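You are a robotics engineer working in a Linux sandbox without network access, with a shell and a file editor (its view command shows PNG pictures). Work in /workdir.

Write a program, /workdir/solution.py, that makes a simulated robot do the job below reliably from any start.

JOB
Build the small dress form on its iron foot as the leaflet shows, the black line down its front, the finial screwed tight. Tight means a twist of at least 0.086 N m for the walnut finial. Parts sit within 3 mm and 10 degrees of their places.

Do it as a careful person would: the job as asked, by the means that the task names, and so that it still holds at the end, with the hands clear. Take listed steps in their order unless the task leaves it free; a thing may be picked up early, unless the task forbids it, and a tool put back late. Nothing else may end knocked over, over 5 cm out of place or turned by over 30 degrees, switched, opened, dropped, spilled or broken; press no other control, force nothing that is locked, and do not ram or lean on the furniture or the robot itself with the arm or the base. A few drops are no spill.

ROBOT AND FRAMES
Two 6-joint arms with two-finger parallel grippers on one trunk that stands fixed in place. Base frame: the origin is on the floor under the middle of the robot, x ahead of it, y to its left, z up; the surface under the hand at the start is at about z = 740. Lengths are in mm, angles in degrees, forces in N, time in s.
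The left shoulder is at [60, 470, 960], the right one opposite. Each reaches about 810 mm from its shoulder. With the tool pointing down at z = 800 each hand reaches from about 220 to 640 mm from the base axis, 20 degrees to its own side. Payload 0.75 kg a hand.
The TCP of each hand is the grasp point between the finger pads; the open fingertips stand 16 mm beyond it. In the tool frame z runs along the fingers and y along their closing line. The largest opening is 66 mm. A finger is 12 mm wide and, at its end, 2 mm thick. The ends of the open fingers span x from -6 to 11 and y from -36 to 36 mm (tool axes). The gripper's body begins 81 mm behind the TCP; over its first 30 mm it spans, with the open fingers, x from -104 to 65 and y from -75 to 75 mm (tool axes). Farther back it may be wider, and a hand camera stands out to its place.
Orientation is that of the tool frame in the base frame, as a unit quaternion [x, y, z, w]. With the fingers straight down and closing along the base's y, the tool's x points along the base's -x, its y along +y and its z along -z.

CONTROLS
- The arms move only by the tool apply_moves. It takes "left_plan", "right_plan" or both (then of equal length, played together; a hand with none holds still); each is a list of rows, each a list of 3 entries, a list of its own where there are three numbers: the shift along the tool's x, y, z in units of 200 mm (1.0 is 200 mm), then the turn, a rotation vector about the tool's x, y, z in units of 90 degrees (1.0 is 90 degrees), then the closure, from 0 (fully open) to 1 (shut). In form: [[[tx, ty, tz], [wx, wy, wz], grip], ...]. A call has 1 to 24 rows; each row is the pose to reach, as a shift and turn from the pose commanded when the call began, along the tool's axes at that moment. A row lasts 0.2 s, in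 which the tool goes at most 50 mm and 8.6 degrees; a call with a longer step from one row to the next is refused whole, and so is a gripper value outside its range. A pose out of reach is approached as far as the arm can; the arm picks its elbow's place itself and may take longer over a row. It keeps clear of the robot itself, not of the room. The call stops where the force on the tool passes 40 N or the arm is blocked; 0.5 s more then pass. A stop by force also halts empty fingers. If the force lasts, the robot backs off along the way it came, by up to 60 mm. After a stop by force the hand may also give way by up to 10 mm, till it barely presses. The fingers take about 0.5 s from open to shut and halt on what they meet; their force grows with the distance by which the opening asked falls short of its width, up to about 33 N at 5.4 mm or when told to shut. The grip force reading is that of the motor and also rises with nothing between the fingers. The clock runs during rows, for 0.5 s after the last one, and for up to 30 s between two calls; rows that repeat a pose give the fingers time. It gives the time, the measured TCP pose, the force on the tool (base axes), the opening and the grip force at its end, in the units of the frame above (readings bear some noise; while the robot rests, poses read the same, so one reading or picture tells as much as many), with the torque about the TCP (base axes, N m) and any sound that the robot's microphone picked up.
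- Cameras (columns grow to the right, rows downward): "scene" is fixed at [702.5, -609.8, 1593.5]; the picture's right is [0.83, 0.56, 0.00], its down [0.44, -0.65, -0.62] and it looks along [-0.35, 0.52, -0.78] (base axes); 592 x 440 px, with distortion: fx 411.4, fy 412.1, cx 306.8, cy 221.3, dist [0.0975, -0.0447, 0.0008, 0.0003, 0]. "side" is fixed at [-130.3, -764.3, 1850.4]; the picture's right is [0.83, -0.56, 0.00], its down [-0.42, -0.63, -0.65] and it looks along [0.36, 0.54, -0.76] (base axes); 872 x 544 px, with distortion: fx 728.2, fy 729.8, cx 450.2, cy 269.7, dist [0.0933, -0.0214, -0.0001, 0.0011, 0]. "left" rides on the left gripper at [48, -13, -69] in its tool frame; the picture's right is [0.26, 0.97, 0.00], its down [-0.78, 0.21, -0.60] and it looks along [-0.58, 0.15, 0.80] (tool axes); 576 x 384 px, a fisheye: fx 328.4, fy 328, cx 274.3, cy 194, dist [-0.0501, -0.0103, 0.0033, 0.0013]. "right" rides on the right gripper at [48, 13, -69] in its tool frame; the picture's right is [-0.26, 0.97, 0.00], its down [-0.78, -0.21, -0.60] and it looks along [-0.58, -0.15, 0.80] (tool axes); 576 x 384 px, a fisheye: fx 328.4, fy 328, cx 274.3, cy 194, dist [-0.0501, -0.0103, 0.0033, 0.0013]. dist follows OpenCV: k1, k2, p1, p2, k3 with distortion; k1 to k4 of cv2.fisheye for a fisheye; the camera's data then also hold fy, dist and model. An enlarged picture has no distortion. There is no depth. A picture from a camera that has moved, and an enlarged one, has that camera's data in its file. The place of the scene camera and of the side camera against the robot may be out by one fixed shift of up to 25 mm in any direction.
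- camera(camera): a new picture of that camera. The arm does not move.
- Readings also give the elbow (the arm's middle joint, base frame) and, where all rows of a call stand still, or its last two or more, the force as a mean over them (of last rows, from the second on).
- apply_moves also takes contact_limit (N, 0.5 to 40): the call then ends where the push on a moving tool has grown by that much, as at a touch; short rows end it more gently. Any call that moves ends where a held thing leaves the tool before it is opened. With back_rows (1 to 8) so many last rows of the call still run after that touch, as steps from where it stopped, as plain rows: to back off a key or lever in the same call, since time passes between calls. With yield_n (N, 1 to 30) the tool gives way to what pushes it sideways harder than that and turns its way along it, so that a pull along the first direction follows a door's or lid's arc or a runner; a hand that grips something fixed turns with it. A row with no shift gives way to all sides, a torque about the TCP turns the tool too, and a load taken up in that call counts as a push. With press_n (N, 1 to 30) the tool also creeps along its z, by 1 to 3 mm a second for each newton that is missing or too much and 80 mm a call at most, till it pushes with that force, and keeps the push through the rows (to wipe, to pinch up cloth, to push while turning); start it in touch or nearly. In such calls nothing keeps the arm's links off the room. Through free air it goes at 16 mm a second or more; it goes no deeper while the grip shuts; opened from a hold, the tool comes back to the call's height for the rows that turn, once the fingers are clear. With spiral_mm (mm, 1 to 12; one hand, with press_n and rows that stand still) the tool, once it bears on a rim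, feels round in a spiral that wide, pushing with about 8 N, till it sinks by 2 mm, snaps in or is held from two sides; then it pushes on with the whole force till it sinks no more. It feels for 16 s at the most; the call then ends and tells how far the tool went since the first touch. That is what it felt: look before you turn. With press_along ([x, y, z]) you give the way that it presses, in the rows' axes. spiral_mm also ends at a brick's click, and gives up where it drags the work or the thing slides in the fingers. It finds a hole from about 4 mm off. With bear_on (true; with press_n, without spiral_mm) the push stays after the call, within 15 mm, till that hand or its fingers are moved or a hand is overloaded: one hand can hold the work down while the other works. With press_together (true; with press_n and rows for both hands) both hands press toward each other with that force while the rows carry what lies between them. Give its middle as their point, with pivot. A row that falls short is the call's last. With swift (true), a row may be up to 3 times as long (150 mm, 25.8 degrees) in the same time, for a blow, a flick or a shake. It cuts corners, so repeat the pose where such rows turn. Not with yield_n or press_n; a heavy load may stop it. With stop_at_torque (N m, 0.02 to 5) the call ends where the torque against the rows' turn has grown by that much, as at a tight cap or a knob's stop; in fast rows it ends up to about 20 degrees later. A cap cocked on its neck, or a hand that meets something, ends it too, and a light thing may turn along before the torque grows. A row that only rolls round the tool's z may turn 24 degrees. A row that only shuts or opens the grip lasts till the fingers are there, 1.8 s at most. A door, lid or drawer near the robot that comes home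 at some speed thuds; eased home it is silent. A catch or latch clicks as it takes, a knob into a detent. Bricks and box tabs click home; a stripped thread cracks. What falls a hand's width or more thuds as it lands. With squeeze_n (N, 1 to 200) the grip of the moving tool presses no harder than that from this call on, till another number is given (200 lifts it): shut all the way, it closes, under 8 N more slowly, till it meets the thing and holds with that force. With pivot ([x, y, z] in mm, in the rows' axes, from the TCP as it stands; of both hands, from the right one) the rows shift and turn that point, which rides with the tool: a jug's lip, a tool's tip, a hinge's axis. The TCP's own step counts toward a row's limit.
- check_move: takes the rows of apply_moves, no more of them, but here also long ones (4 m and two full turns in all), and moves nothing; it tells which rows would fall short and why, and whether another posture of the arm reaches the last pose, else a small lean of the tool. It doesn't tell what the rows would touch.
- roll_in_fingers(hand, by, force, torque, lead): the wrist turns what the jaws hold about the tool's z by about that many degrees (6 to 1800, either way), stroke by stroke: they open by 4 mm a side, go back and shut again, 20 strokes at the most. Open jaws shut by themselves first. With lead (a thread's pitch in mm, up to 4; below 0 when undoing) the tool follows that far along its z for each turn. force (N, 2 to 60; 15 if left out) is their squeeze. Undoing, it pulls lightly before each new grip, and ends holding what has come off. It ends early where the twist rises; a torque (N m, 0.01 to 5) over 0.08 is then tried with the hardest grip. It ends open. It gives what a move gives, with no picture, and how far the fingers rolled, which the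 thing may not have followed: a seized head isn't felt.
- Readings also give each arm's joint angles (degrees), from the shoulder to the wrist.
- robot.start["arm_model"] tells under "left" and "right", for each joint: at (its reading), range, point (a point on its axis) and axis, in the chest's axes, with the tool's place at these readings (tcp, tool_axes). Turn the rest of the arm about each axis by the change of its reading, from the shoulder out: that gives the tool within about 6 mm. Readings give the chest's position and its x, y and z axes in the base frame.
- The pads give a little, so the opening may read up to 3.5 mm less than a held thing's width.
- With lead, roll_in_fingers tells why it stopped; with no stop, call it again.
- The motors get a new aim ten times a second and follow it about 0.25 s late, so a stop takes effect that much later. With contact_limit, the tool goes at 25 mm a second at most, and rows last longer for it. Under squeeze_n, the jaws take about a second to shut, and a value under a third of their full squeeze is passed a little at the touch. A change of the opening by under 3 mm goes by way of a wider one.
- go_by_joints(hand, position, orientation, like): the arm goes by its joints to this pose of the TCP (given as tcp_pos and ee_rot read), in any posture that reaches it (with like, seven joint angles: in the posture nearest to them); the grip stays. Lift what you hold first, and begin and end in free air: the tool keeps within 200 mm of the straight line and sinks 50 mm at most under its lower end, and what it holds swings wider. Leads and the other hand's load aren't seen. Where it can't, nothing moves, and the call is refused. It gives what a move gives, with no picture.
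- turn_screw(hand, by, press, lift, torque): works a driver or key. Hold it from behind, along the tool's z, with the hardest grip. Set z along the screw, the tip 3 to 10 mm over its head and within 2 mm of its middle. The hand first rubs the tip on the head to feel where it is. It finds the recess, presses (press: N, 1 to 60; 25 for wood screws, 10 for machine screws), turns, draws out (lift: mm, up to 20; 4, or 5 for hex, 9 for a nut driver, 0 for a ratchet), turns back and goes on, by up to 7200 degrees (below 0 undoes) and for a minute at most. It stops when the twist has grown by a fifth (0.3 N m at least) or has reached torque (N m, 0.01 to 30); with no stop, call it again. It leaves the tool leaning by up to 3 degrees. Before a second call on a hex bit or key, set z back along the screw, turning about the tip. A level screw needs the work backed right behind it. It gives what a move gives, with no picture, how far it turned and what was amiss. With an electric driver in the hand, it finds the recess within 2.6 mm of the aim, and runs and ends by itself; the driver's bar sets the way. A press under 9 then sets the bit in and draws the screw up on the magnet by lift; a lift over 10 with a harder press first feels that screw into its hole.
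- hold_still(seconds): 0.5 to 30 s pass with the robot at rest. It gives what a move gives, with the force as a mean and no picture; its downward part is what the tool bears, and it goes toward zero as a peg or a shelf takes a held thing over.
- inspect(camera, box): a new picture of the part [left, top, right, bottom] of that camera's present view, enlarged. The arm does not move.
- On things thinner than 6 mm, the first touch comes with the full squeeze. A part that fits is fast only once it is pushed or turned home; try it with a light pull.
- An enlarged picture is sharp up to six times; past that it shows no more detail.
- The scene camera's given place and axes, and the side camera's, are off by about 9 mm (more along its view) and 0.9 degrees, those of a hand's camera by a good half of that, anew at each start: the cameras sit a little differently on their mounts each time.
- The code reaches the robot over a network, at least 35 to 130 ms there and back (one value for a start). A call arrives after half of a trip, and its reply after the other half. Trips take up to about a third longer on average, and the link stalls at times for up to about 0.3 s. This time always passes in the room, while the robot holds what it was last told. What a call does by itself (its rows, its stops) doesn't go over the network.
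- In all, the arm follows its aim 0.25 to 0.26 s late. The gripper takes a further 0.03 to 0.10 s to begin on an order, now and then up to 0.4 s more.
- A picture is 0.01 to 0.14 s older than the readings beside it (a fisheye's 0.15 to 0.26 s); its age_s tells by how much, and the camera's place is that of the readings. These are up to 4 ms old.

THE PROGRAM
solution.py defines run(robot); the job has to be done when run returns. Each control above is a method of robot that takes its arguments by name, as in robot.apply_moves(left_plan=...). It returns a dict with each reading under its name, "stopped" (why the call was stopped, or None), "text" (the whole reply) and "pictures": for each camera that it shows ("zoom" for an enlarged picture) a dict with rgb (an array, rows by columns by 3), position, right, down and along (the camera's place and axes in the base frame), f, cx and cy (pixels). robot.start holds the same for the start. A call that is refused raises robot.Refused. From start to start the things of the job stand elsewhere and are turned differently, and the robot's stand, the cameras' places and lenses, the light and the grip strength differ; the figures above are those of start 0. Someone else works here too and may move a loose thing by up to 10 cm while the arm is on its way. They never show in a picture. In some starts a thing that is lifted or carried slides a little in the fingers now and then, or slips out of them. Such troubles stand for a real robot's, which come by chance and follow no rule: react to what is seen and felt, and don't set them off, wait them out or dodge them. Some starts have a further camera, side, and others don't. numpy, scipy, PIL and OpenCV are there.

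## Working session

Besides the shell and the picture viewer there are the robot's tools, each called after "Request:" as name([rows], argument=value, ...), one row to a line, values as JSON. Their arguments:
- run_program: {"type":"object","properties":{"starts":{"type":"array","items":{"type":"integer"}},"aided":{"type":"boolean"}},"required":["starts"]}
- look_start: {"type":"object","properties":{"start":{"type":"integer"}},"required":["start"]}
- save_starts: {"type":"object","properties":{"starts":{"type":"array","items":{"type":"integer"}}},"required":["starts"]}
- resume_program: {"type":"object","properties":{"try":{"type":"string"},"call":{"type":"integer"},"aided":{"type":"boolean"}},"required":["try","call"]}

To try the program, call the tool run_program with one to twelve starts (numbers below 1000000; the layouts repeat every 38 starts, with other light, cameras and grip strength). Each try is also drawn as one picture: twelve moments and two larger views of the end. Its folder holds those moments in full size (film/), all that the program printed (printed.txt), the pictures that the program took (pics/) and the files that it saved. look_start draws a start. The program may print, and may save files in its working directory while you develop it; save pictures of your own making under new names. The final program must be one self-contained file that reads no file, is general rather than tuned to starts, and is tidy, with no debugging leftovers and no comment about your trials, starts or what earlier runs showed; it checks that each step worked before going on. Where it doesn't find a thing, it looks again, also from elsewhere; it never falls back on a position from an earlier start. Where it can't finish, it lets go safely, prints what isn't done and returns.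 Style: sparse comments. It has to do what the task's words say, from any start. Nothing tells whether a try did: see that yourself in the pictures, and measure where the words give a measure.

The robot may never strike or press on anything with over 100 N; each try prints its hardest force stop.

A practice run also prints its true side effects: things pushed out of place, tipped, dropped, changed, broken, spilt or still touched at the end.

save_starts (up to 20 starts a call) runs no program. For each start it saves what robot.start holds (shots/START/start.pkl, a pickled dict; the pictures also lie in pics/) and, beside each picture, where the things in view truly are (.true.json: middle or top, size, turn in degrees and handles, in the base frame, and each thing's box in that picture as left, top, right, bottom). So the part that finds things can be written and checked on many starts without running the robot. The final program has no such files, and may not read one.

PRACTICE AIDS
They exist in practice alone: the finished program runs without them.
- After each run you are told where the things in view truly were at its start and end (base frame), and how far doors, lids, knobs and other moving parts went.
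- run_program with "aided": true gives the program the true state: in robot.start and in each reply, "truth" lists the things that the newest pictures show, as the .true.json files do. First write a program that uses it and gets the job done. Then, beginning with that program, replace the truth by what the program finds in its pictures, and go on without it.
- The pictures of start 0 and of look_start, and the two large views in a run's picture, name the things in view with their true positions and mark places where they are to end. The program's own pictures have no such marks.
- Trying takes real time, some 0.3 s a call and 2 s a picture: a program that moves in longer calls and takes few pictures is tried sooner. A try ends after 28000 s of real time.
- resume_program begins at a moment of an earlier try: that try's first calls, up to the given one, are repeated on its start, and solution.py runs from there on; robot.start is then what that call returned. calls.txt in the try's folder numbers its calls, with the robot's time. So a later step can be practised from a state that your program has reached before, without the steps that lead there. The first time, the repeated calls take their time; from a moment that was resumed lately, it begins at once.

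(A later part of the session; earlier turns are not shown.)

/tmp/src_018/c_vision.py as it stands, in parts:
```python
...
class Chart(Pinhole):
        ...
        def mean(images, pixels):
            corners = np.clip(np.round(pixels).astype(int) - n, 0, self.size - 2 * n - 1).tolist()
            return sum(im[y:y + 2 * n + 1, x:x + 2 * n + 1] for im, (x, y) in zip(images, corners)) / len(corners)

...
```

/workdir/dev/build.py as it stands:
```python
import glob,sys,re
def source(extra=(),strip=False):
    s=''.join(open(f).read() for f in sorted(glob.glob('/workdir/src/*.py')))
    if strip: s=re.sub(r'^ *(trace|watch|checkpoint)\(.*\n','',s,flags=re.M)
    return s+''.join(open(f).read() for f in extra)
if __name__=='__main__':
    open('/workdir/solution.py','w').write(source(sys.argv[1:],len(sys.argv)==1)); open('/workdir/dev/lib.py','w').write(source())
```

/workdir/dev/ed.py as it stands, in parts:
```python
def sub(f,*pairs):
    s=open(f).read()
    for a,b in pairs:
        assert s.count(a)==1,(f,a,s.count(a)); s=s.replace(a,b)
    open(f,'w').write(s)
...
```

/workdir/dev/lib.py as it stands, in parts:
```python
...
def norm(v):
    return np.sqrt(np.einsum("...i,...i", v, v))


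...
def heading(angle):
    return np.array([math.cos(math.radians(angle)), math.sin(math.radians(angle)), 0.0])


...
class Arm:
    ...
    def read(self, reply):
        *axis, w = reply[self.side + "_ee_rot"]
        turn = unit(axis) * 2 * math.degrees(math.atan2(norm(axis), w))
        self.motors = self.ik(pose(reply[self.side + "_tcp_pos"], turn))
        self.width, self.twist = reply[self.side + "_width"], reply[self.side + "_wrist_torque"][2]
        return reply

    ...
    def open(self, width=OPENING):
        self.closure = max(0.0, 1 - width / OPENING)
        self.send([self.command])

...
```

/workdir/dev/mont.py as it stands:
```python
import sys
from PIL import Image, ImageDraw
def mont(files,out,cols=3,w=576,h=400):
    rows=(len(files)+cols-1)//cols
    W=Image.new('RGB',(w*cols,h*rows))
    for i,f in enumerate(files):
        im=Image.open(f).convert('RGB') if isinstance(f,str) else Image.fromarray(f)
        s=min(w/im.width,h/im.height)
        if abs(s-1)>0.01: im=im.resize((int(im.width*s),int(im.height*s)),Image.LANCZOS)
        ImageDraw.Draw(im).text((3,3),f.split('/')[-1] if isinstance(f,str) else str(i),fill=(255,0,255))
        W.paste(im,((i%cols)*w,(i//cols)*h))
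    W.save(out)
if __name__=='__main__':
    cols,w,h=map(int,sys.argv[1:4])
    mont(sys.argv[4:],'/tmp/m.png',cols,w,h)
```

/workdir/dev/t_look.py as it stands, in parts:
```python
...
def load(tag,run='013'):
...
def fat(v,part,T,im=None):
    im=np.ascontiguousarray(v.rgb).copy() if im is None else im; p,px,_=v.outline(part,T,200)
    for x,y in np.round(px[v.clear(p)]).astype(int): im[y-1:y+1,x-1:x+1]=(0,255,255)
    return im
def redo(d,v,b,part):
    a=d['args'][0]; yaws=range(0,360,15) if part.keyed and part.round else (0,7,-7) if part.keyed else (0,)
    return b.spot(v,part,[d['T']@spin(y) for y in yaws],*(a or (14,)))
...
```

```bash
cd /workdir && cat src/c_vision.py; cd runs/032_start96/v && python3 ../../../dev/mont.py 3 480 320 010_scan.jpg 012_scan.jpg 013_ring.jpg 077_ring.jpg 082_ring.jpg 084_ring.jpg 086_ring.jpg 088_ring.jpg 092_ring.jpg
```

```text
# ---------------------------------------------------------------- pictures

# Ranges of hue, saturation and value.
PAINTS = {"red": (-8, 12, .45, 1, 110, 255), "orange": (19, 34, .55, 1, 150, 255),
          "yellow": (44, 64, .45, 1, 140, 255), "green": (90, 125, .35, 1, 60, 255),
          "teal": (155, 185, .35, 1, 80, 255), "blue": (218, 248, .3, 1, 70, 255),
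          "purple": (280, 330, .3, 1, 60, 255), "linen": (25, 65, .15, .52, 130, 255),
          "walnut": (12, 30, .3, .75, 35, 200), "brass": (30, 56, .4, 1, 60, 255),
          "iron": (-60, 42, 0, .3, 25, 130), "silver": (-180, 180, 0, .33, 70, 255),
          "white": (-180, 180, 0, .2, 170, 255)}


def contrast(change):
    """Size of a change of log colour, in which hue counts for more than brightness."""
    r, g, b = change[..., 0], change[..., 1], change[..., 2]
    return np.sqrt(np.maximum(2 * (r * r + g * g + b * b) - 5 / 9 * (r + g + b) ** 2, 0))


class Pinhole:
    def __init__(self, camera_pose, f, centre, size):
        self.pose, self.f, self.centre, self.size = camera_pose, f, np.array(centre), np.array(size)

    @property
    def eye(self):
        return self.pose[:3, 3]

    def pixel(self, points):
        seen = (points - self.eye) @ self.pose[:3, :3]
        return seen[..., :2] / np.maximum(seen[..., 2:], 2) * self.f + self.centre

    def ray(self, pixel):
        xy = (np.asarray(pixel, float) - self.centre) / self.f
        return np.concatenate([xy, np.ones_like(xy[..., :1])], -1) @ self.pose[:3, :3].T

    def shows(self, points, margin=3):
        pixels = self.pixel(points)
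        return ((pixels > margin) & (pixels < self.size - 1 - margin)).all(-1)

    def grain(self, point):
        """Millimetres per pixel at a point."""
        return max((point - self.eye) @ self.pose[:3, 2], 20) / self.f

    def outline(self, part, T, count):
        """About `count` points on the edges that a part at pose T shows, their pixels and their normals there."""
        eye = apply(inv(T), self.eye)
        edges = [solid.points[solid.edges_from(eye)] for solid in part.solids]
        owner = np.repeat(np.arange(len(edges)), [len(e) for e in edges])
        ends = np.concatenate(edges)
        seen = self.pixel(apply(T, ends))
        run = np.r_[0, np.cumsum(norm(seen[:, 1] - seen[:, 0]) + 1e-9)]
        at = (np.arange(count) + 0.5) * run[-1] / count
        i = np.searchsorted(run, at) - 1
        ways = ends[i, 1] - ends[i, 0]
        points = ends[i, 0] + ways * ((at - run[i]) / (run[i + 1] - run[i]))[:, None]
        keep = unhidden(part, eye, points, owner[i])
        points, ways = apply(T, points[keep]), unit(ways[keep]) @ T[:3, :3].T
        pixels = self.pixel(points)
        return points, pixels, unit(self.pixel(points + 0.05 * ways) - pixels)[:, ::-1] * [1, -1]

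    def patches(self, part, T):
        """For each paint of a part, points that ought to show it."""
        owner = np.repeat(np.arange(len(part.solids)), [len(solid.probes) for solid in part.solids])
        probes = np.concatenate([solid.probes for solid in part.solids])
        keep = unhidden(part, apply(inv(T), self.eye), probes, owner)
        return [(solid.paint, apply(T, probes[keep & (owner == k)])) for k, solid in enumerate(part.solids)
                if solid.paint and keep[owner == k].any()]


def unhidden(part, eye, points, owner):
    keep = np.ones(len(points), bool)
    for k, solid in enumerate(part.solids):
        if not solid.flat:
            test = keep & (owner != k)
            keep[test] = ~solid.hides(eye, points[test], -0.5)
    return keep


class View(Pinhole):
    """An enlarged picture. Blockers, each (solid, pose, margin), are what stands in its way."""

    def __init__(self, picture, camera, shaded=False):
        super().__init__(None, picture["f"], (picture["cx"], picture["cy"]), picture["rgb"].shape[1::-1])
        self.tone = cv2.GaussianBlur(np.log(picture["rgb"].astype(np.float32) + 40), (0, 0), 0.9)
        self.camera, self.shaded = camera, shaded
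        self.motors, self.width = (camera.arm.motors, camera.arm.width) if camera.arm else (None, None)
        self.refresh()

    def refresh(self):
        arm = self.camera.arm
        self.pose = self.camera.pose(self.motors)
        self.blockers = [(FINGER, T, 1.5) for T in finger_poses(arm.fk(self.motors + arm.offset), self.width)] \
            if arm else []

    def clear(self, points, blockers=()):
        keep = self.shows(points)
        for solid, T, margin in [*self.blockers, *blockers]:
            into = inv(T)
            keep[keep] = ~solid.hides(apply(into, self.eye), apply(into, points[keep]), margin)
        return keep

    def sample(self, pixels, image=None):
        return cv2.remap(self.tone if image is None else image, pixels.astype(np.float32), None, cv2.INTER_LINEAR,
                         borderMode=cv2.BORDER_REPLICATE)

    def find_edges(self, pixels, normals, reach):
        """For each pixel, the offset along its normal to the likeliest edge, and that edge's strength (0 to 1)."""
        steps = np.arange(-int(reach) - 2, int(reach) + 3, dtype=float)
        across = normals[:, None, ::-1] * [1, -1]
        lanes = [self.sample(pixels[:, None] + normals[:, None] * steps[:, None] + k * across) for k in (-2, 0, 2)]
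        mean = sum(lanes) / 3
        slope = contrast(mean[:, 2:] - mean[:, :-2]) / 2
        skew = contrast(lanes[2] - lanes[0])[:, 2:-2] / 4
        before, here, after = slope[:, :-2], slope[:, 1:-1], slope[:, 2:]
        clean = np.maximum(here - 1.2 * skew - 0.004, 0)
        strength = clean / (clean + 0.025) * ((here >= before) & (here > after))
        offset = steps[2:-2] + np.clip(0.5 * (after - before) / np.maximum(2 * here - before - after, 1e-6), -1, 1)
        best = (strength * np.exp(-(offset / reach) ** 2)).argmax(1)
        rows = np.arange(len(best))
        return offset[rows, best], strength[rows, best]


def likeness(tone, paint, shaded):
    """How well colours match a paint, from 0 to 1. Overexposed ones may be paler, those under the hand darker."""
    h0, h1, s0, s1, v0, v1 = PAINTS[paint]
    h, s, v = cv2.split(cv2.cvtColor(np.maximum(np.exp(tone) - 40, 1), cv2.COLOR_RGB2HSV))
    off_hue = np.maximum(np.abs(wrap(h - (h0 + h1) / 2)) - (h1 - h0) / 2, 0) * np.minimum(s / 0.2, 1)
    s0, v0 = s0 - 0.02 * (v - 240).clip(0, 12), v0 * (0.4 if shaded else 1)
    return np.exp(-(off_hue / 6) ** 2 - ((s - s.clip(s0, s1)) / 0.12) ** 2 - (np.log(v / v.clip(v0, v1)) / 0.3) ** 2)


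class Chart(Pinhole):
    """A view redrawn coarsely, square to the x-y plane of `frame`, to try many places of a part at once."""

    def __init__(self, view, frame, radius, grain, blockers=(), faint=0.04):
        eye, size = apply(inv(frame), view.eye), int(2 * radius / grain)
        super().__init__(frame @ pose(eye, (180, 0, 0)), eye[2] / grain,
                         size / 2 + eye[:2] * [1, -1] / grain, (size, size))
        grid = self.eye + eye[2] * self.ray(np.dstack(np.meshgrid(np.arange(size), np.arange(size))))
        blur = 0.4 * grain / view.grain(frame[:3, 3])
        self.tone = view.sample(view.pixel(grid), cv2.GaussianBlur(view.tone, (0, 0), blur))
        known = view.shows(grid).astype(np.uint8)
        for solid, T, _ in [*view.blockers, *blockers]:
            corners = self.pixel(apply(T, solid.corners)).clip(-1e5, 1e5)
            cv2.fillConvexPoly(known, cv2.convexHull(corners.astype(np.int32)), 0)
        self.known = cv2.erode(known, np.ones((5, 5))) > 0
        gx, gy = cv2.Sobel(self.tone, -1, 1, 0) / 8, cv2.Sobel(self.tone, -1, 0, 1) / 8
        slopes = [contrast(gx * math.cos(a) + gy * math.sin(a)) for a in np.arange(8) * math.pi / 8]
        self.step, self.shaded, self.edges, self.paints = grain, view.shaded, [], {}
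        for k in range(8):
            clean = np.maximum(slopes[k] - 1.2 * slopes[k - 4], 0)
            clean /= clean + faint
            clean = (cv2.dilate(clean, np.ones((3, 3))) + clean) / 2
            self.edges.append(cv2.GaussianBlur(np.where(self.known, clean, np.float32(0.2)), (0, 0), 0.7))

    def slide(self, part, T, radius):
        """The best score, and its pose, among the shifts of pose T within the plane."""
        grain = self.grain(apply(T, part.middle))
        n = math.ceil(radius / grain)

        def mean(images, pixels):
            corners = np.clip(np.round(pixels).astype(int) - n, 0, self.size - 2 * n - 1).tolist()
            return sum(im[y:y + 2 * n + 1, x:x + 2 * n + 1] for im, (x, y) in zip(images, corners)) / len(corners)

        _, pixels, normals = self.outline(part, T, 80)
        facing = np.round(np.arctan2(normals[:, 1], normals[:, 0]) / math.pi * 8).astype(int) % 8
        score = mean([self.edges[k] for k in facing], pixels)
        for paint, points in self.patches(part, T):
            score = score * (0.4 + 0.6 * mean(itertools.repeat(self.paint(paint)), self.pixel(points)))
        y, x = np.unravel_index(score.argmax(), score.shape)
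        return float(score[y, x]), moved(T, self.pose[:3, :2] @ [x - n, y - n] * grain)

    def paint(self, name):
        if name not in self.paints:
            self.paints[name] = np.where(self.known, likeness(self.tone, name, self.shaded), np.float32(0.2))
        return self.paints[name]

    def hints(self, part, radius):
        """Where all the paints of a part show within that distance."""
        grain, found = self.step, True
        for solid in part.solids[:2]:
            if solid.paint:
                k = max(2, int(0.5 * np.ptp(solid.corners, axis=0)[:2].min() / grain))
                solid_there = (cv2.blur(self.paint(solid.paint), (k, k)) > 0.5).astype(np.uint8)
                found = found & (cv2.dilate(solid_there, np.ones((int(2 * radius / grain),) * 2)) > 0)
        return found


class Fit:
    """A part's pose, fitted to the edges of a view from a guess whose doubt (mm, degrees; base axes) is given."""

    def __init__(self, view, part, guess, doubt, blockers=(), reach=3.0):
        prior = np.diag(1 / np.square(doubt, dtype=float))
        self.grain = grain = view.grain(apply(guess, part.middle))
        self.pose, self.quality, self.share, self.afloat = guess, 0.0, 0.0, 0.0
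        count = int(np.clip(4 * part.radius / grain, 100, 320))
        for reach in np.geomspace(np.clip(reach / grain, 4, 30), 2.5, 6):
            points, pixels, normals = view.outline(part, self.pose, count)
            keep = view.clear(points, blockers)
            if keep.sum() < 20:
                return
            points, pixels, normals = points[keep], pixels[keep], normals[keep]
            miss, strength = view.find_edges(pixels, normals, reach)
            seen = apply(inv(view.pose), points)
            pull = np.c_[normals, -(normals * seen[:, :2]).sum(1) / seen[:, 2]] * view.f / seen[:, 2:]
            pull = pull @ view.pose[:3, :3].T
            rates = np.c_[pull, np.radians(np.cross(points - self.pose[:3, 3], pull))]
            back, hold, step = np.concatenate(gap(self.pose, guess)), prior * (reach / 2.5) ** 2, np.zeros(6)
            for width in (reach, reach / 2, reach / 3):
                weight = strength / (1 + ((miss - rates @ step) / width) ** 2) ** 2 / (1 + (0.25 / grain) ** 2)
                step = np.linalg.solve((rates.T * weight) @ rates + hold, rates.T @ (weight * miss) + hold @ back)
            self.pose = moved(self.pose, step[:3], step[3:])
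        close = np.exp(-((miss - rates @ step) / max(1.2, 0.35 / grain)) ** 2)
        self.share = keep.mean()
        self.quality = (close * np.minimum(strength / 0.4, 1)).mean() * min(1.0, 0.6 + 0.6 * self.share)
        for paint, points in view.patches(part, self.pose):
            points = points[view.clear(points, blockers)]
            match = likeness(view.sample(view.pixel(points)[None]), paint, view.shaded).mean() if len(points) else 0.3
            self.quality *= min(1.0, 0.5 + 1.2 * match)


class Camera:
    def __init__(self, robot, name, arm=None):
        self.robot, self.name, self.arm = robot, name, arm
        self.lens = lens = robot.start["pictures"][name]
        u, _, v = np.linalg.svd(np.c_[lens["right"], lens["down"], lens["along"]])
        self.mount = pose(lens["position"])
        self.mount[:3, :3] = u @ v
        if arm:
            self.mount = inv(arm.tool) @ self.mount
        self.error, self.doubt = np.zeros(6), [4.0] * 3 + [0.4] * 3

    def pose(self, motors):
        carrier = self.arm.fk(motors + self.arm.offset) if self.arm else np.eye(4)
        return carrier @ pose(self.error[:3], self.error[3:]) @ self.mount

    def take(self, centre, radius):
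        """A view of a ball of space, or None where the camera does not see it."""
        lens, size = self.lens, self.lens["rgb"].shape[1::-1]
        centre = apply(inv(self.pose(self.arm and self.arm.motors)), centre)
        rim = apply(levelled(pose(centre), unit(centre)), oval(0, radius, n=16))
        angle = np.minimum(np.arctan2(norm(rim[:, :2]), rim[:, 2]), 0.75)
        out = angle if self.arm else np.tan(angle)
        out = out * (1 + lens["dist"][0] * out ** 2 + lens["dist"][1] * out ** 4)
        pixels = (unit(rim[:, :2]) * out[:, None] * lens["f"] + [lens["cx"], lens["cy"]]).clip(0, size)
        if centre[2] <= 0 or np.ptp(pixels, axis=0).min() < 20:
            return None
        box = np.r_[pixels.min(0), pixels.max(0)].round().astype(int).tolist()
        return View(self.robot.inspect(camera=self.name, box=box)["pictures"]["zoom"], self, norm(centre) < 220)
```

View /tmp/m.png

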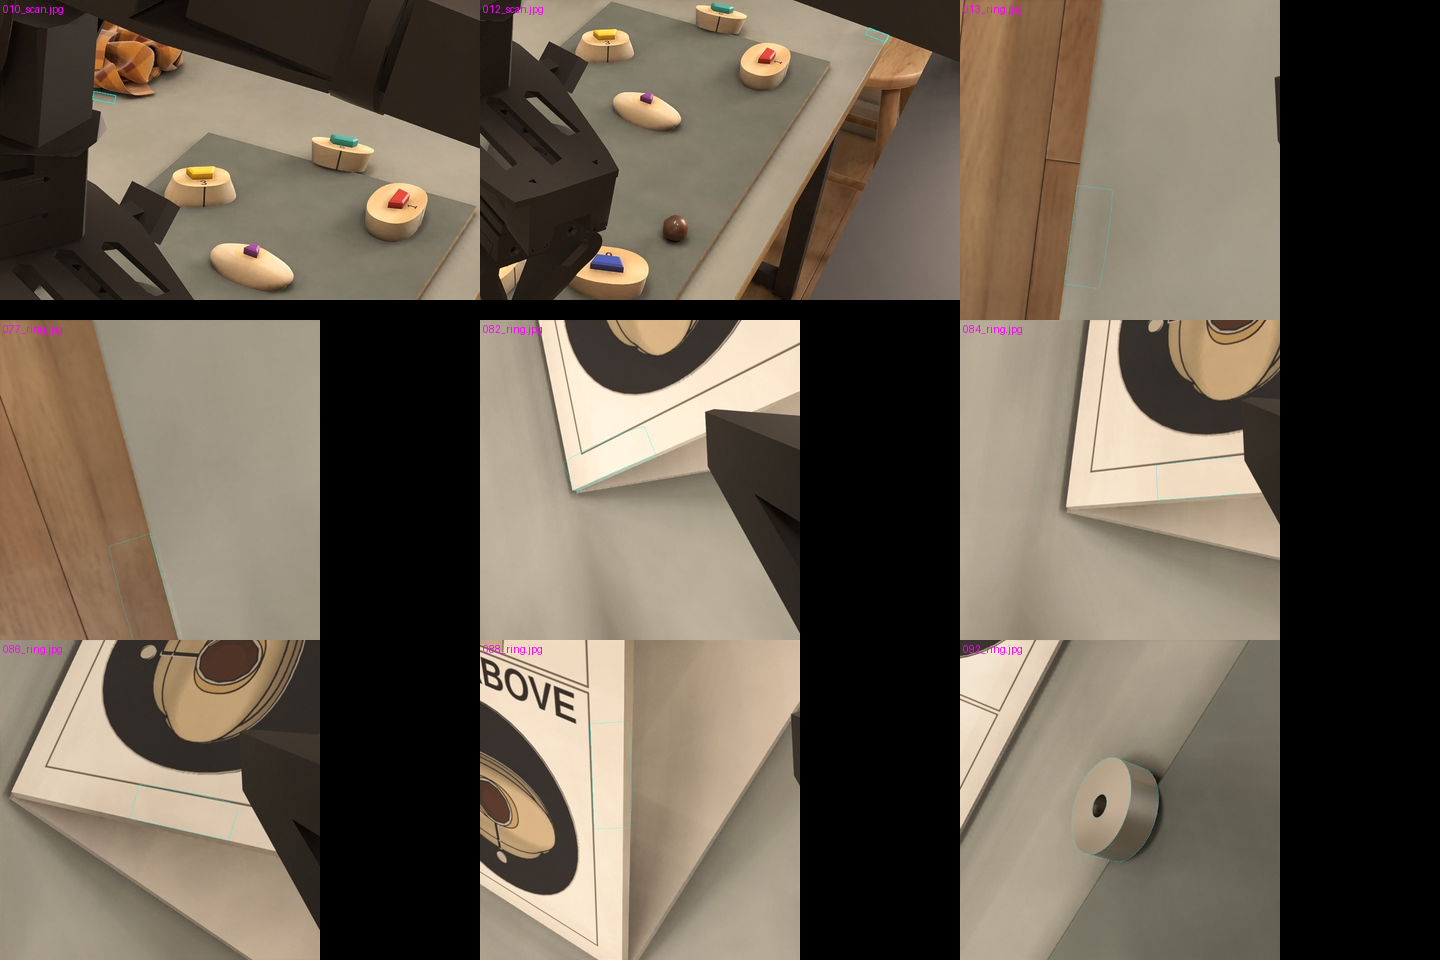

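```bash
cd /workdir && ls dev; ls runs/*/v/*.pkl | wc -l; cat src/a_geom.py | sed -n 1,140p; cat src/b_parts.py
```

```text
a_geom.py
base0.py
build.py
common.py
drift.py
e1.py
e2.py
e3.py
ed.py
final_a.py
finials.py
hooks.py
kin.py
lg.sh
lib.py
lint.py
mock.sh
mont.py
mounts013.pkl
mv.py
mv2.py
sf.pkl
shapefit.py
slips.py
stats.sh
t_cover.py
t_edge.py
t_look.py
t_mock.py
t_plan.py
t_scan.py
t_survey.py
t_tips.py
t_tips2.py
t_tips3.py
truths.py
w.py
x1.py
x10.py
x2.py
x3.py
x4.py
x5.py
x6.py
x7.py
x8.py
x9.py
671
"""Builds the dress form: one arm stacks the parts and screws the finial on, the other fetches for it."""
import contextlib
import itertools
import math

import cv2
import numpy as np
from scipy.optimize import linear_sum_assignment
from scipy.spatial import ConvexHull

cv2.setNumThreads(1)

UP = np.array([0.0, 0.0, 1.0])


# ---------------------------------------------------------------- poses (mm, degrees)

def norm(v):
    return np.sqrt(np.einsum("...i,...i", v, v))


def unit(v):
    return v / (norm(v)[..., None] + 1e-12)


def across(a, b):
    """Level distance."""
    return norm((a - b)[..., :2])


def wrap(angle):
    return (angle + 180) % 360 - 180


def bearing(v):
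    return math.degrees(math.atan2(v[1], v[0]))


def heading(angle):
    return np.array([math.cos(math.radians(angle)), math.sin(math.radians(angle)), 0.0])


def between(a, b):
    return math.degrees(math.acos(np.clip(unit(a) @ unit(b), -1, 1)))


def pose(shift=(0, 0, 0), turn=(0, 0, 0)):
    T = np.eye(4)
    T[:3, :3] = cv2.Rodrigues(np.radians(np.asarray(turn, float)))[0]
    T[:3, 3] = shift
    return T


def spin(angle):
    return pose(turn=(0, 0, angle))


def turn_of(T):
    R = T[:3, :3]
    s = np.array([R[2, 1] - R[1, 2], R[0, 2] - R[2, 0], R[1, 0] - R[0, 1]]) / 2
    c = (np.trace(R) - 1) / 2
    if c < -0.99:
        return np.degrees(cv2.Rodrigues(np.ascontiguousarray(R))[0].ravel())
    return unit(s) * math.degrees(math.atan2(norm(s), c))


def inv(T):
    U = np.eye(4)
    U[:3, :3] = T[:3, :3].T
    U[:3, 3] = -U[:3, :3] @ T[:3, 3]
    return U


def apply(T, points):
    return np.asarray(points, float) @ T[:3, :3].T + T[:3, 3]


def moved(T, shift, turn=(0, 0, 0)):
    """T shifted, and turned about its own origin, both in the outer axes."""
    U = pose(turn=turn) @ T
    U[:3, 3] = T[:3, 3] + shift
    return U


def raised(T, dz):
    return moved(T, UP * dz)


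def placed(T, local, point):
    """T shifted so that its point `local` lies at `point`."""
    return moved(T, np.asarray(point, float) - apply(T, local))


def gap(A, B):
    """Shift and turn that take pose A to pose B, in the outer axes."""
    return B[:3, 3] - A[:3, 3], turn_of(B[:3, :3] @ A[:3, :3].T)


def tilt_of(T):
    return between(T[:3, 2], UP)


def levelled(T, axis=UP):
    """T with the least turn that lays its z along the axis."""
    return moved(T, 0, unit(np.cross(T[:3, 2], axis)) * between(T[:3, 2], axis))


def yaw_of(T):
    return bearing(levelled(T)[:3, 0])


# ---------------------------------------------------------------- shapes

class Solid:
    """A body lofted through rings of points, or, from a single ring, a flat mark."""

    def __init__(self, rings, paint=None, crease=28):
        rings = np.asarray(rings, float)
        self.paint = paint
        m, n = rings.shape[:2]
        self.points = rings.reshape(-1, 3)
        at = np.arange(m * n).reshape(m, n)
        nxt = np.roll(rings, -1, 1)
        caps = np.repeat(unit(np.cross(rings, nxt).sum(1))[:, None], n, 1)
        walls = unit(np.cross(nxt[1:] - rings[:-1], rings[1:] - nxt[:-1]))
        first = -caps[:1] if m > 1 else caps
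        self.ends = np.stack([np.r_[at, at[:-1]], np.r_[np.roll(at, -1, 1), at[1:]]], -1).reshape(-1, 2)
        self.normals = np.stack([np.r_[first, walls, walls].reshape(-1, 3),
                                 np.r_[walls, caps[-1:], np.roll(walls, 1, 1)].reshape(-1, 3)])
        self.sharp = (self.normals[0] * self.normals[1]).sum(1) < math.cos(math.radians(crease))
        self.flat = m == 1
        self._planes = None
        self.corners = rings[:, ::max(1, n // 24)].reshape(-1, 3)
        self.middle = (self.corners.min(0) + self.corners.max(0)) / 2
        self.radius = norm(self.corners - self.middle).max()
        some = np.linspace(0, len(self.corners) - 1, min(len(self.corners), 17)).astype(int)
        self.probes = self.middle + 0.6 * (self.corners[some] - self.middle)

    def edges_from(self, eye):
        facing = (self.normals * unit(eye - self.points[self.ends[:, 0]])).sum(2)


# ---------------------------------------------------------------- the kit

BIG_KEY, SMALL_KEY, PEG = (32, 22, 14), (15, 8, 11), 9
BOARD, LEAFLET = np.array([165.0, 390.0, 9.0]), np.array([148.0, 210.0, 265.0])

# The torso every 6 mm, its shoulders every 3 mm: half width, depth to the front, depth to the back, bust.
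TORSO_LEVELS = np.r_[0:144:6, 144:169:3]
TORSO = np.array([
    [42.0, 42.9, 43.5, 43.9, 44.0, 43.6, 42.6, 41.4, 40.0, 38.2, 35.8, 33.5, 31.5, 30.1, 29.5, 30.0, 31.0,
     32.2, 33.4, 34.8, 36.0, 36.9, 37.6, 38.3, 39.6, 41.3, 43.3, 44.8, 44.6, 42.9, 39.2, 31.3, 19.0],
    [25.0, 25.4, 25.7, 25.9, 26.0, 26.0, 25.8, 25.5, 25.1, 24.5, 23.6, 22.7, 22.1, 21.8, 21.9, 22.4, 23.1,
     24.4, 25.8, 27.3, 28.6, 29.7, 29.9, 28.7, 27.0, 25.3, 23.5, 21.6, 20.0, 18.5, 17.1, 15.5, 14.1],
    [28.0, 28.9, 29.5, 29.9, 30.0, 29.7, 29.0, 28.1, 27.1, 25.7, 24.2, 22.7, 21.6, 20.7, 20.3, 20.3, 20.6,
     21.0, 21.6, 22.2, 22.6, 22.9, 23.2, 23.1, 23.6, 23.3, 22.8, 22.2, 21.5, 20.5, 19.1, 17.2, 15.0],
    [0] * 18 + [0.3, 0.65, 1.25, 2.15, 2.55, 1.65] + [0] * 9]).T


class Part:
    """Origin: the middle of the underside. The front is -y. `height` is where the next part sits."""

    def __init__(self, name, height, solids, is_round=False, keyed=True):
        self.name, self.height, self.solids, self.round, self.keyed = name, height, solids, is_round, keyed
        self.corners = np.concatenate([solid.corners for solid in solids])
        self.half = np.abs(solids[0].points[:, :2]).max(0)
        self.top, self.slab = self.corners[:, 2].max(), height < 1.2 * self.half.min()
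        self.middle = UP * height / 2
        self.radius = norm(self.corners - self.middle).max()
        self.pose = self.last_seen = self.missed_at = None

    @property
    def centre(self):
        return apply(self.pose, self.middle)

    def attitudes(self, tumbled=False):
        """The ways it may rest, each with its middle over the origin."""
        if tumbled and not self.round:
            tips = np.arange(0, 360, 2.0)
            lows = np.array([apply(pose(turn=(tip, 0, 0)), self.corners - self.middle)[:, 2].min() for tip in tips])
            tips = tips[np.all([lows > np.roll(lows, k) for k in (-3, -2, -1, 1, 2, 3)], 0)]
        else:
            tips = [0, 92] if not self.slab or tumbled and self.name == "ring" else [0]
        poses = [spin(yaw) @ pose(turn=(tip, 0, 0)) for tip in tips
                 for yaw in (range(0, 360, 15 if self.radius > 20 else 45) if tip or self.keyed else [0])]
        return [placed(T, self.middle, UP * -apply(T, self.corners - self.middle)[:, 2].min()) for T in poses]

    def distance(self, points):
        """Roughly how far points, given in its own frame, lie outside it."""
        nearest = np.inf
        for solid in self.solids:
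            if not solid.flat:
                half, p = np.ptp(solid.corners, axis=0) / 2, np.abs(points - solid.middle) + 1e-6
                k = norm(p[:, :2] / half[:2])
                aside = k * (k - 1) / norm(p[:, :2] / half[:2] ** 2) - 1
                nearest = np.minimum(nearest, np.maximum(aside, p[:, 2] - half[2]))
        return nearest


def peg(z, key, paint):
    return Solid([trapezoid(z, *key), trapezoid(z + PEG - 1.95, *key), trapezoid(z + PEG, *key, 1.75)], paint)


def socket(key):
    return Solid([trapezoid(0, *key, -0.3)[::-1]])


def turned(heights, radii, paint, crease=28, n=48):
    return Solid([oval(z, r, n=n) for z, r in zip(heights, radii)], paint, crease)


def section(name, k, paint, key):
    rings = []
    for z, (a, front, back, bust) in zip(TORSO_LEVELS - 24 * k, TORSO):
        if 0 <= z <= 24:
            ring = oval(z, a, front, back, 2.33, 72)
            aside = np.degrees(np.arctan2(ring[:, 0], -ring[:, 1]))
            swell = bust * sum(np.exp(-((aside - lobe) / 36.6) ** 2) for lobe in (-27, 27))
            rings.append(ring + unit(ring * [1, 1, 0]) * swell[:, None])
    seam = np.array(rings)[:, 54]
    line = Solid([np.r_[seam + [0.93, -0.1, 0], seam[::-1] - [0.93, 0.1, 0]]])
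    rim = [Solid(rings[-1:])] if key == SMALL_KEY else []
    return Part(name, 24, [Solid(rings, "linen", 40), peg(24, key, paint), socket(BIG_KEY), line] + rim)


def make_kit():
    """The parts in the leaflet's order."""
    dome = turned([0, 7.3, 9.1, 12.4, 14.5, 15.5, 16.3], [60, 60, 57, 48, 36, 24, 14], "iron", 70, 72)
    dot = Solid([oval(14.3, 4, n=24) - [0, 40, 0]], "white")
    plate = Solid([oval(0, 41.6, 24.0, 27.1, 2.33, 72), oval(13, 42, 25, 28, 2.33, 72)], "walnut")
    column = turned(np.linspace(0, 55, 7), [13.4, 13.3, 12.9, 12.4, 12.7, 13.2, 13.5], "walnut")
    neck = turned(np.linspace(0, 20, 4), [13.55, 12.8, 12.45, 12.6], "linen")
    stud = turned([20, 38.4, 40], [2.95, 2.95, 2], "brass", 45, 24)
    finial = turned([3.1, 6.2, 17.5, 20.5, 23, 25], [9.2, 12.7, 12.7, 10.3, 7.3, 2.2], "walnut", 60)
    bore = Solid([oval(0, 3.5, n=24)[::-1]])
    torso = zip(["hem", "hip", "belly", "waist", "rib", "bust", "shoulder"],
                ["red", "orange", "yellow", "green", "teal", "blue", "purple"])
    return [Part("foot", 20, [dome, peg(20, SMALL_KEY, "brass"), turned([16.3, 20], [13.55] * 2, None), dot], True),
            Part("column", 55, [column, peg(55, SMALL_KEY, "linen"), socket(SMALL_KEY)], True),
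            Part("plate", 13, [plate, peg(13, BIG_KEY, "linen"), socket(SMALL_KEY)]),
            *[section(name, k, paint, BIG_KEY if k < 6 else SMALL_KEY) for k, (name, paint) in enumerate(torso)],
            Part("neck", 20, [neck, stud, socket(SMALL_KEY)], True, False),
            Part("ring", 10, [turned([0, 10], [14.5] * 2, "silver"), Solid([oval(10, 3.5, n=24)]), bore], True, False),
            Part("finial", 25, [finial, turned([0, 3.1], [8.9] * 2, None), bore], True, False)]


def make_neck_underside():
    return Part("underside", 0, [Solid([oval(0, 13.55)[::-1]]), socket(SMALL_KEY)])


def make_fingertips():
    """The outlines of the open fingers' ends, in the tool frame."""
    tip = np.array([[12.4, 42.9, -5], [8.4, 33, 16], [-1.95, 33, 16], [-8.7, 34.7, -5]])
    return Part("fingertips", 16, [Wire([tip]), Wire([tip * [1, -1, 1]])])


def make_board():
    """Origin: the middle of its top."""
    x, y, _ = BOARD
    return Part("board", 0, [Solid([rectangle(0, -x, x, -y, y)])])


def make_leaflet():
    """The sheet on its stand. Origin: the middle of its lower edge; it leans back along +x."""
    back, half, top = LEAFLET
    return Part("leaflet", top, [Solid([rectangle(8, 0, 2, -half, half), rectangle(top, back, back + 2, -half, half)])])
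```

```bash
cd /workdir && cat dev/t_look.py dev/t_scan.py; for r in runs/*/; do n=$(ls $r/v/*.pkl 2>/dev/null | wc -l); [ $n -gt 0 ] && echo -n "$r:$n "; done; nproc
```

```text
import sys; sys.path.insert(0,'/workdir/dev')
from common import *
import lib,types
lib.trace=lambda *a:0
def load(tag,run='013'):
    s,n=tag.split(':')[:2]; d=pickle.load(open('/workdir/runs/%s_start%s/v/%03d.pkl'%(run,s,int(n)),'rb'))
    if run=='013':
        F=d['fingers']; tool=F[0].copy(); tool[:3,3]=(F[0][:3,3]+F[1][:3,3])/2; side='left' if (inv(tool)@d['pose'])[0,0]>0 else 'right'
        d['pose']=tool@pickle.load(open('/workdir/dev/mounts013.pkl','rb'))[int(s),side]
    cam=types.SimpleNamespace(arm=None,pose=lambda m:d['pose']); v=View(dict(rgb=d['rgb'],f=d['f'],cx=d['centre'][0],cy=d['centre'][1]),cam,True); v.rgb=d['rgb']; v.blockers=[(FINGER,T,1.5) for T in d['fingers']]
    b=Bench([]); 
    for p,T in zip(b.kit,d['poses']): p.pose=T
    return d,v,b,next(p for p in b.kit if p.name==d['name'])
def fat(v,part,T,im=None):
    im=np.ascontiguousarray(v.rgb).copy() if im is None else im; p,px,_=v.outline(part,T,200)
    for x,y in np.round(px[v.clear(p)]).astype(int): im[y-1:y+1,x-1:x+1]=(0,255,255)
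    return im
def redo(d,v,b,part):
    a=d['args'][0]; yaws=range(0,360,15) if part.keyed and part.round else (0,7,-7) if part.keyed else (0,)
    return b.spot(v,part,[d['T']@spin(y) for y in yaws],*(a or (14,)))
if __name__=='__main__':
    lib.FOUND=0; ims=[]
    if os.environ.get('NOPAINT'): Pinhole.patches=lambda *a:[]
    for tag in sys.argv[2:]:
        d,v,b,part=load(tag,sys.argv[1]); f=redo(d,v,b,part)
        print(tag,part.name,d['args'][0][:1],f and ('q%.2f s%.2f'%(f.quality,f.share),*gap(d['T'],f.pose)))
        ims.append(fat(v,part,f.pose if f else d['T']))
    mont(ims,'/tmp/m.png',4,400,400)
import sys; sys.path.insert(0,'/workdir/dev')
from common import *
class R: pass
def views_of(st,tags=('swath',)):
    r=R(); r.start=pickle.load(open(f'/workdir/shots/{st}/start.pkl','rb'))
    arms=[Arm(r,'left'),Arm(r,'right')]; cams={a.side:a.camera for a in arms}; cams['scene']=Camera(r,'scene'); V=[]
    for s in pickle.load(open(f'/workdir/runs/006_start{st}/shots.pkl','rb')):
        if s['tag'] in tags:
            for a in arms: a.read(s['read'])
            v=View(s,cams[s['cam']]); v.rgb=s['rgb']; V.append(v)
    return arms,V
if __name__=='__main__':
  ims=[]
  for st in map(int,sys.argv[1:]):
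    arms,V=views_of(st); b=Bench(arms); tr=truth(st); t0=time.time(); best={}; items={id(v):[] for v in V}
    b.digest(V); best={p for p in b.kit if p.pose is not None}
    print(st,'t %.1f'%(time.time()-t0),'board',b.board.pose[:2,3]-tr['board']['centre'][:2],round(yaw_of(b.board.pose)-90-tr['board']['yaw'],1),'table %.1f'%b.table)
    print('   ',' '.join('%s:%.0f%s'%(p.name[:3],norm(apply(p.pose,(p.corners.min(0)+p.corners.max(0))/2)[:2]-tr[p.name]['centre'][:2]),(',Y%.0f'%wrap(yaw_of(p.pose)-tr[p.name]['yaw']) if p.keyed and abs(wrap(yaw_of(p.pose)-tr[p.name]['yaw']))>4 else '')+(',T%.0f/%d'%(tilt_of(p.pose),tr[p.name]['tilt']) if tilt_of(p.pose)+tr[p.name]['tilt']>2 else '')) if p in best else p.name+':MISSING' for p in b.kit))
    ims+=[overlay(v.rgb,v,[(p,p.pose,p.name) for p in best]+[(b.board,b.board.pose)]) for v in V]
    for v,im in zip(V,ims[-4:]):
        for s,T,_ in v.blockers: cv2.polylines(im,[cv2.convexHull(v.pixel(apply(T,s.corners)).astype(np.int32))],True,(0,255,0))
  mont(ims[:8],'/tmp/m.png',4,480,480)
runs/007_start6/:3 runs/008_start0/:3 runs/008_start2/:2 runs/008_start4/:2 runs/008_start7/:2 runs/010_start7/:2 runs/011_start7/:33 runs/013_start1/:12 runs/013_start10/:32 runs/013_start12/:33 runs/013_start15/:3 runs/013_start16/:11 runs/013_start18/:6 runs/013_start19/:10 runs/013_start3/:2 runs/013_start4/:2 runs/013_start40/:1 runs/013_start5/:7 runs/013_start9/:2 runs/018_start1/:2 runs/018_start10/:1 runs/018_start18/:1 runs/018_start19/:2 runs/018_start3/:2 runs/018_start4/:1 runs/018_start40/:6 runs/018_start9/:2 runs/019_start41/:29 runs/019_start43/:20 runs/019_start45/:23 runs/019_start50/:20 runs/019_start54/:29 runs/019_start56/:25 runs/020_start15/:2 runs/020_start16/:8 runs/020_start38/:4 runs/020_start39/:1 runs/020_start4/:4 runs/020_start44/:4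 runs/020_start46/:3 runs/020_start48/:1 runs/020_start51/:7 runs/020_start52/:3 runs/020_start55/:4 runs/023_start55/:2 runs/024_start77/:8 runs/024_start78/:15 runs/024_start79/:11 runs/024_start80/:7 runs/024_start81/:9 runs/024_start82/:53 runs/024_start83/:11 runs/024_start84/:48 runs/024_start85/:2 runs/024_start86/:2 runs/024_start87/:2 runs/024_start88/:10 runs/025_start76/:5 runs/025_start79/:7 runs/025_start82/:3 runs/025_start83/:5 runs/025_start84/:10 runs/025_start89/:8 runs/025_start90/:7 runs/025_start91/:5 runs/025_start92/:8 runs/025_start93/:2 runs/025_start94/:5 runs/025_start95/:4 runs/028_start20/:1 runs/028_start27/:6 runs/031_start27/:5 runs/032_start20/:4 runs/032_start58/:4 runs/032_start65/:7 runs/032_start96/:23 2
```

```bash
cd /workdir && cp -r src /tmp/src_before && python3 - <<'E'
import sys; sys.path.insert(0,'dev')
from ed import *
sub('c_vision.py' if False else 'src/c_vision.py',("""        close = np.exp(-((miss - rates @ step) / max(1.2, 0.35 / grain)) ** 2)
        self.share = keep.mean()
        self.quality = (close * np.minimum(strength / 0.4, 1)).mean() * min(1.0, 0.6 + 0.6 * self.share)
""","""        support = np.exp(-((miss - rates @ step) / max(1.2, 0.35 / grain)) ** 2) * np.minimum(strength / 0.4, 1)
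        facing = np.array([(normals @ heading(way)[:2]) ** 4 for way in range(0, 180, 30)])
        weakest = ((facing @ support + 2 * support.mean()) / (facing.sum(1) + 2)).min()
        self.mean, self.weakest = support.mean(), weakest
        self.share = keep.mean()
        self.quality = support.mean() * min(1.0, 0.6 + 0.6 * self.share)
"""))
E
cat dev/ed.py; python3 dev/build.py dev/hooks.py; cat > dev/t_weak.py <<'E'
import sys; sys.path.insert(0,'/workdir/dev')
from t_look import *
import glob
out=[]
files=[f for f in sorted(glob.glob('/workdir/runs/*/v/*.pkl')) if f.split('/')[3][:3]>='018']
for f in files[int(sys.argv[1])::2]:
    d=pickle.load(open(f,'rb'))
    if 'T' not in d or d['name']=='underside': continue
    run,s=f.split('/')[3].split('_start'); n=f[-7:-4]
    d,v,b,part=load(s+':'+n,run)
    v.shaded=norm(d['T'][:3,3]-v.eye)<220
    try: fit=redo(d,v,b,part)
    except Exception as e: print(f,e); continue
    if fit:
        out.append((run,s,n,part.name,fit.quality,fit.mean,fit.weakest,fit.share,cv2.resize(fat(v,part,fit.pose),(240,240))))
pickle.dump(out,open('/tmp/weak%s.pkl'%sys.argv[1],'wb'))
E
time (python3 dev/t_weak.py 0 & python3 dev/t_weak.py 1; wait)
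```

```text
def sub(f,*pairs):
    s=open(f).read()
    for a,b in pairs:
        assert s.count(a)==1,(f,a,s.count(a)); s=s.replace(a,b)
    open(f,'w').write(s)
def cut(f,a,b,new):
    s=open(f).read(); i=s.index(a); j=s.index(b,i) if b else len(s); open(f,'w').write(s[:i]+new+s[j:])Traceback (most recent call last):
  File "/workdir/dev/t_weak.py", line 7, in <module>
    d=pickle.load(open(f,'rb'))
EOFError: Ran out of input
Traceback (most recent call last):
  File "/workdir/dev/t_weak.py", line 7, in <module>
    d=pickle.load(open(f,'rb'))
EOFError: Ran out of input

real	0m1.787s
user	0m1.684s
sys	0m0.235s
```

```bash
cd /workdir && sed -i 's/^    d=pickle.load(open(f,.rb.))$/    if os.path.getsize(f)==0: continue\n    d=pickle.load(open(f,"rb"))/' dev/t_weak.py && time (python3 dev/t_weak.py 0 & python3 dev/t_weak.py 1; wait); python3 - <<'E'
import pickle,numpy as np,cv2
o=pickle.load(open('/tmp/weak0.pkl','rb'))+pickle.load(open('/tmp/weak1.pkl','rb'))
o.sort(key=lambda x:x[6]); print(len(o))
ims=[]
for x in o[:28]:
    im=x[8][...,::-1].copy(); cv2.putText(im,'%s %s:%s %s'%x[:4],(2,14),0,.45,(255,0,255),1); cv2.putText(im,'q%.2f m%.2f w%.2f s%.2f'%x[4:8],(2,30),0,.5,(0,0,255),2); ims.append(im)
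cv2.imwrite('/tmp/m.png',np.vstack([np.hstack(ims[k:k+7]) for k in range(0,28,7)]))
print(np.percentile([x[5]-x[6] for x in o],[10,50,75,90,95]))
E
```

```text
Traceback (most recent call last):
  File "/workdir/dev/t_weak.py", line 8, in <module>
    d=pickle.load(open(f,"rb"))
EOFError: Ran out of input
Traceback (most recent call last):
  File "/workdir/dev/t_weak.py", line 8, in <module>
    d=pickle.load(open(f,"rb"))
EOFError: Ran out of input

real	0m1.801s
user	0m1.397s
sys	0m0.136s
Traceback (most recent call last):
  File "<stdin>", line 2, in <module>
FileNotFoundError: [Errno 2] No such file or directory: '/tmp/weak0.pkl'
```

View /tmp/m.png

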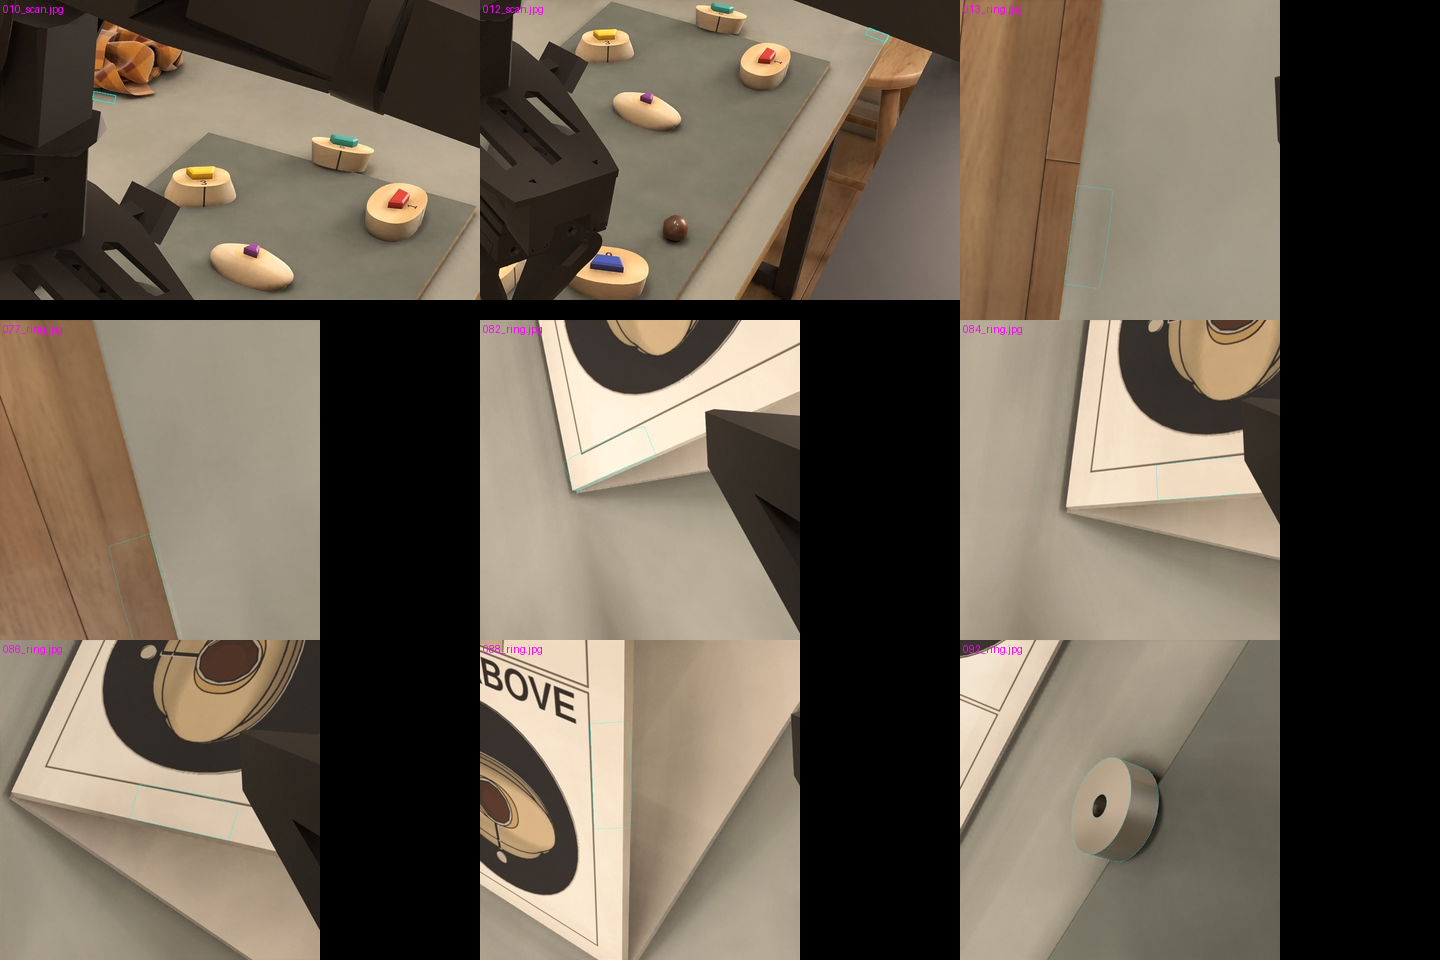

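```bash
cd /workdir && python3 - <<'E'
s=open('dev/t_weak.py').read()
s=s.replace('    d=pickle.load(open(f,"rb"))','    try: d=pickle.load(open(f,"rb"))\n    except Exception: continue')
open('dev/t_weak.py','w').write(s)
E
time (python3 dev/t_weak.py 0 & python3 dev/t_weak.py 1; wait); cat > dev/t_weak2.py <<'E'
import pickle,numpy as np,cv2
o=pickle.load(open('/tmp/weak0.pkl','rb'))+pickle.load(open('/tmp/weak1.pkl','rb'))
o.sort(key=lambda x:x[6]); print(len(o))
ims=[]
for x in o[:28]:
    im=x[8][...,::-1].copy(); cv2.putText(im,'%s %s:%s %s'%x[:4],(2,14),0,.45,(255,0,255),1); cv2.putText(im,'q%.2f m%.2f w%.2f s%.2f'%x[4:8],(2,30),0,.5,(0,0,255),2); ims.append(im)
ims+=[ims[0]*0]*(28-len(ims))
cv2.imwrite('/tmp/m.png',np.vstack([np.hstack(ims[k:k+7]) for k in range(0,28,7)]))
print(np.percentile([x[5]-x[6] for x in o],[10,50,75,90,95]))
E
python3 dev/t_weak2.py
```

```text
218
[0.01657874 0.05225956 0.08697493 0.13962442 0.18089279]
real	0m43.515s
user	1m1.835s
sys	0m0.805s
```

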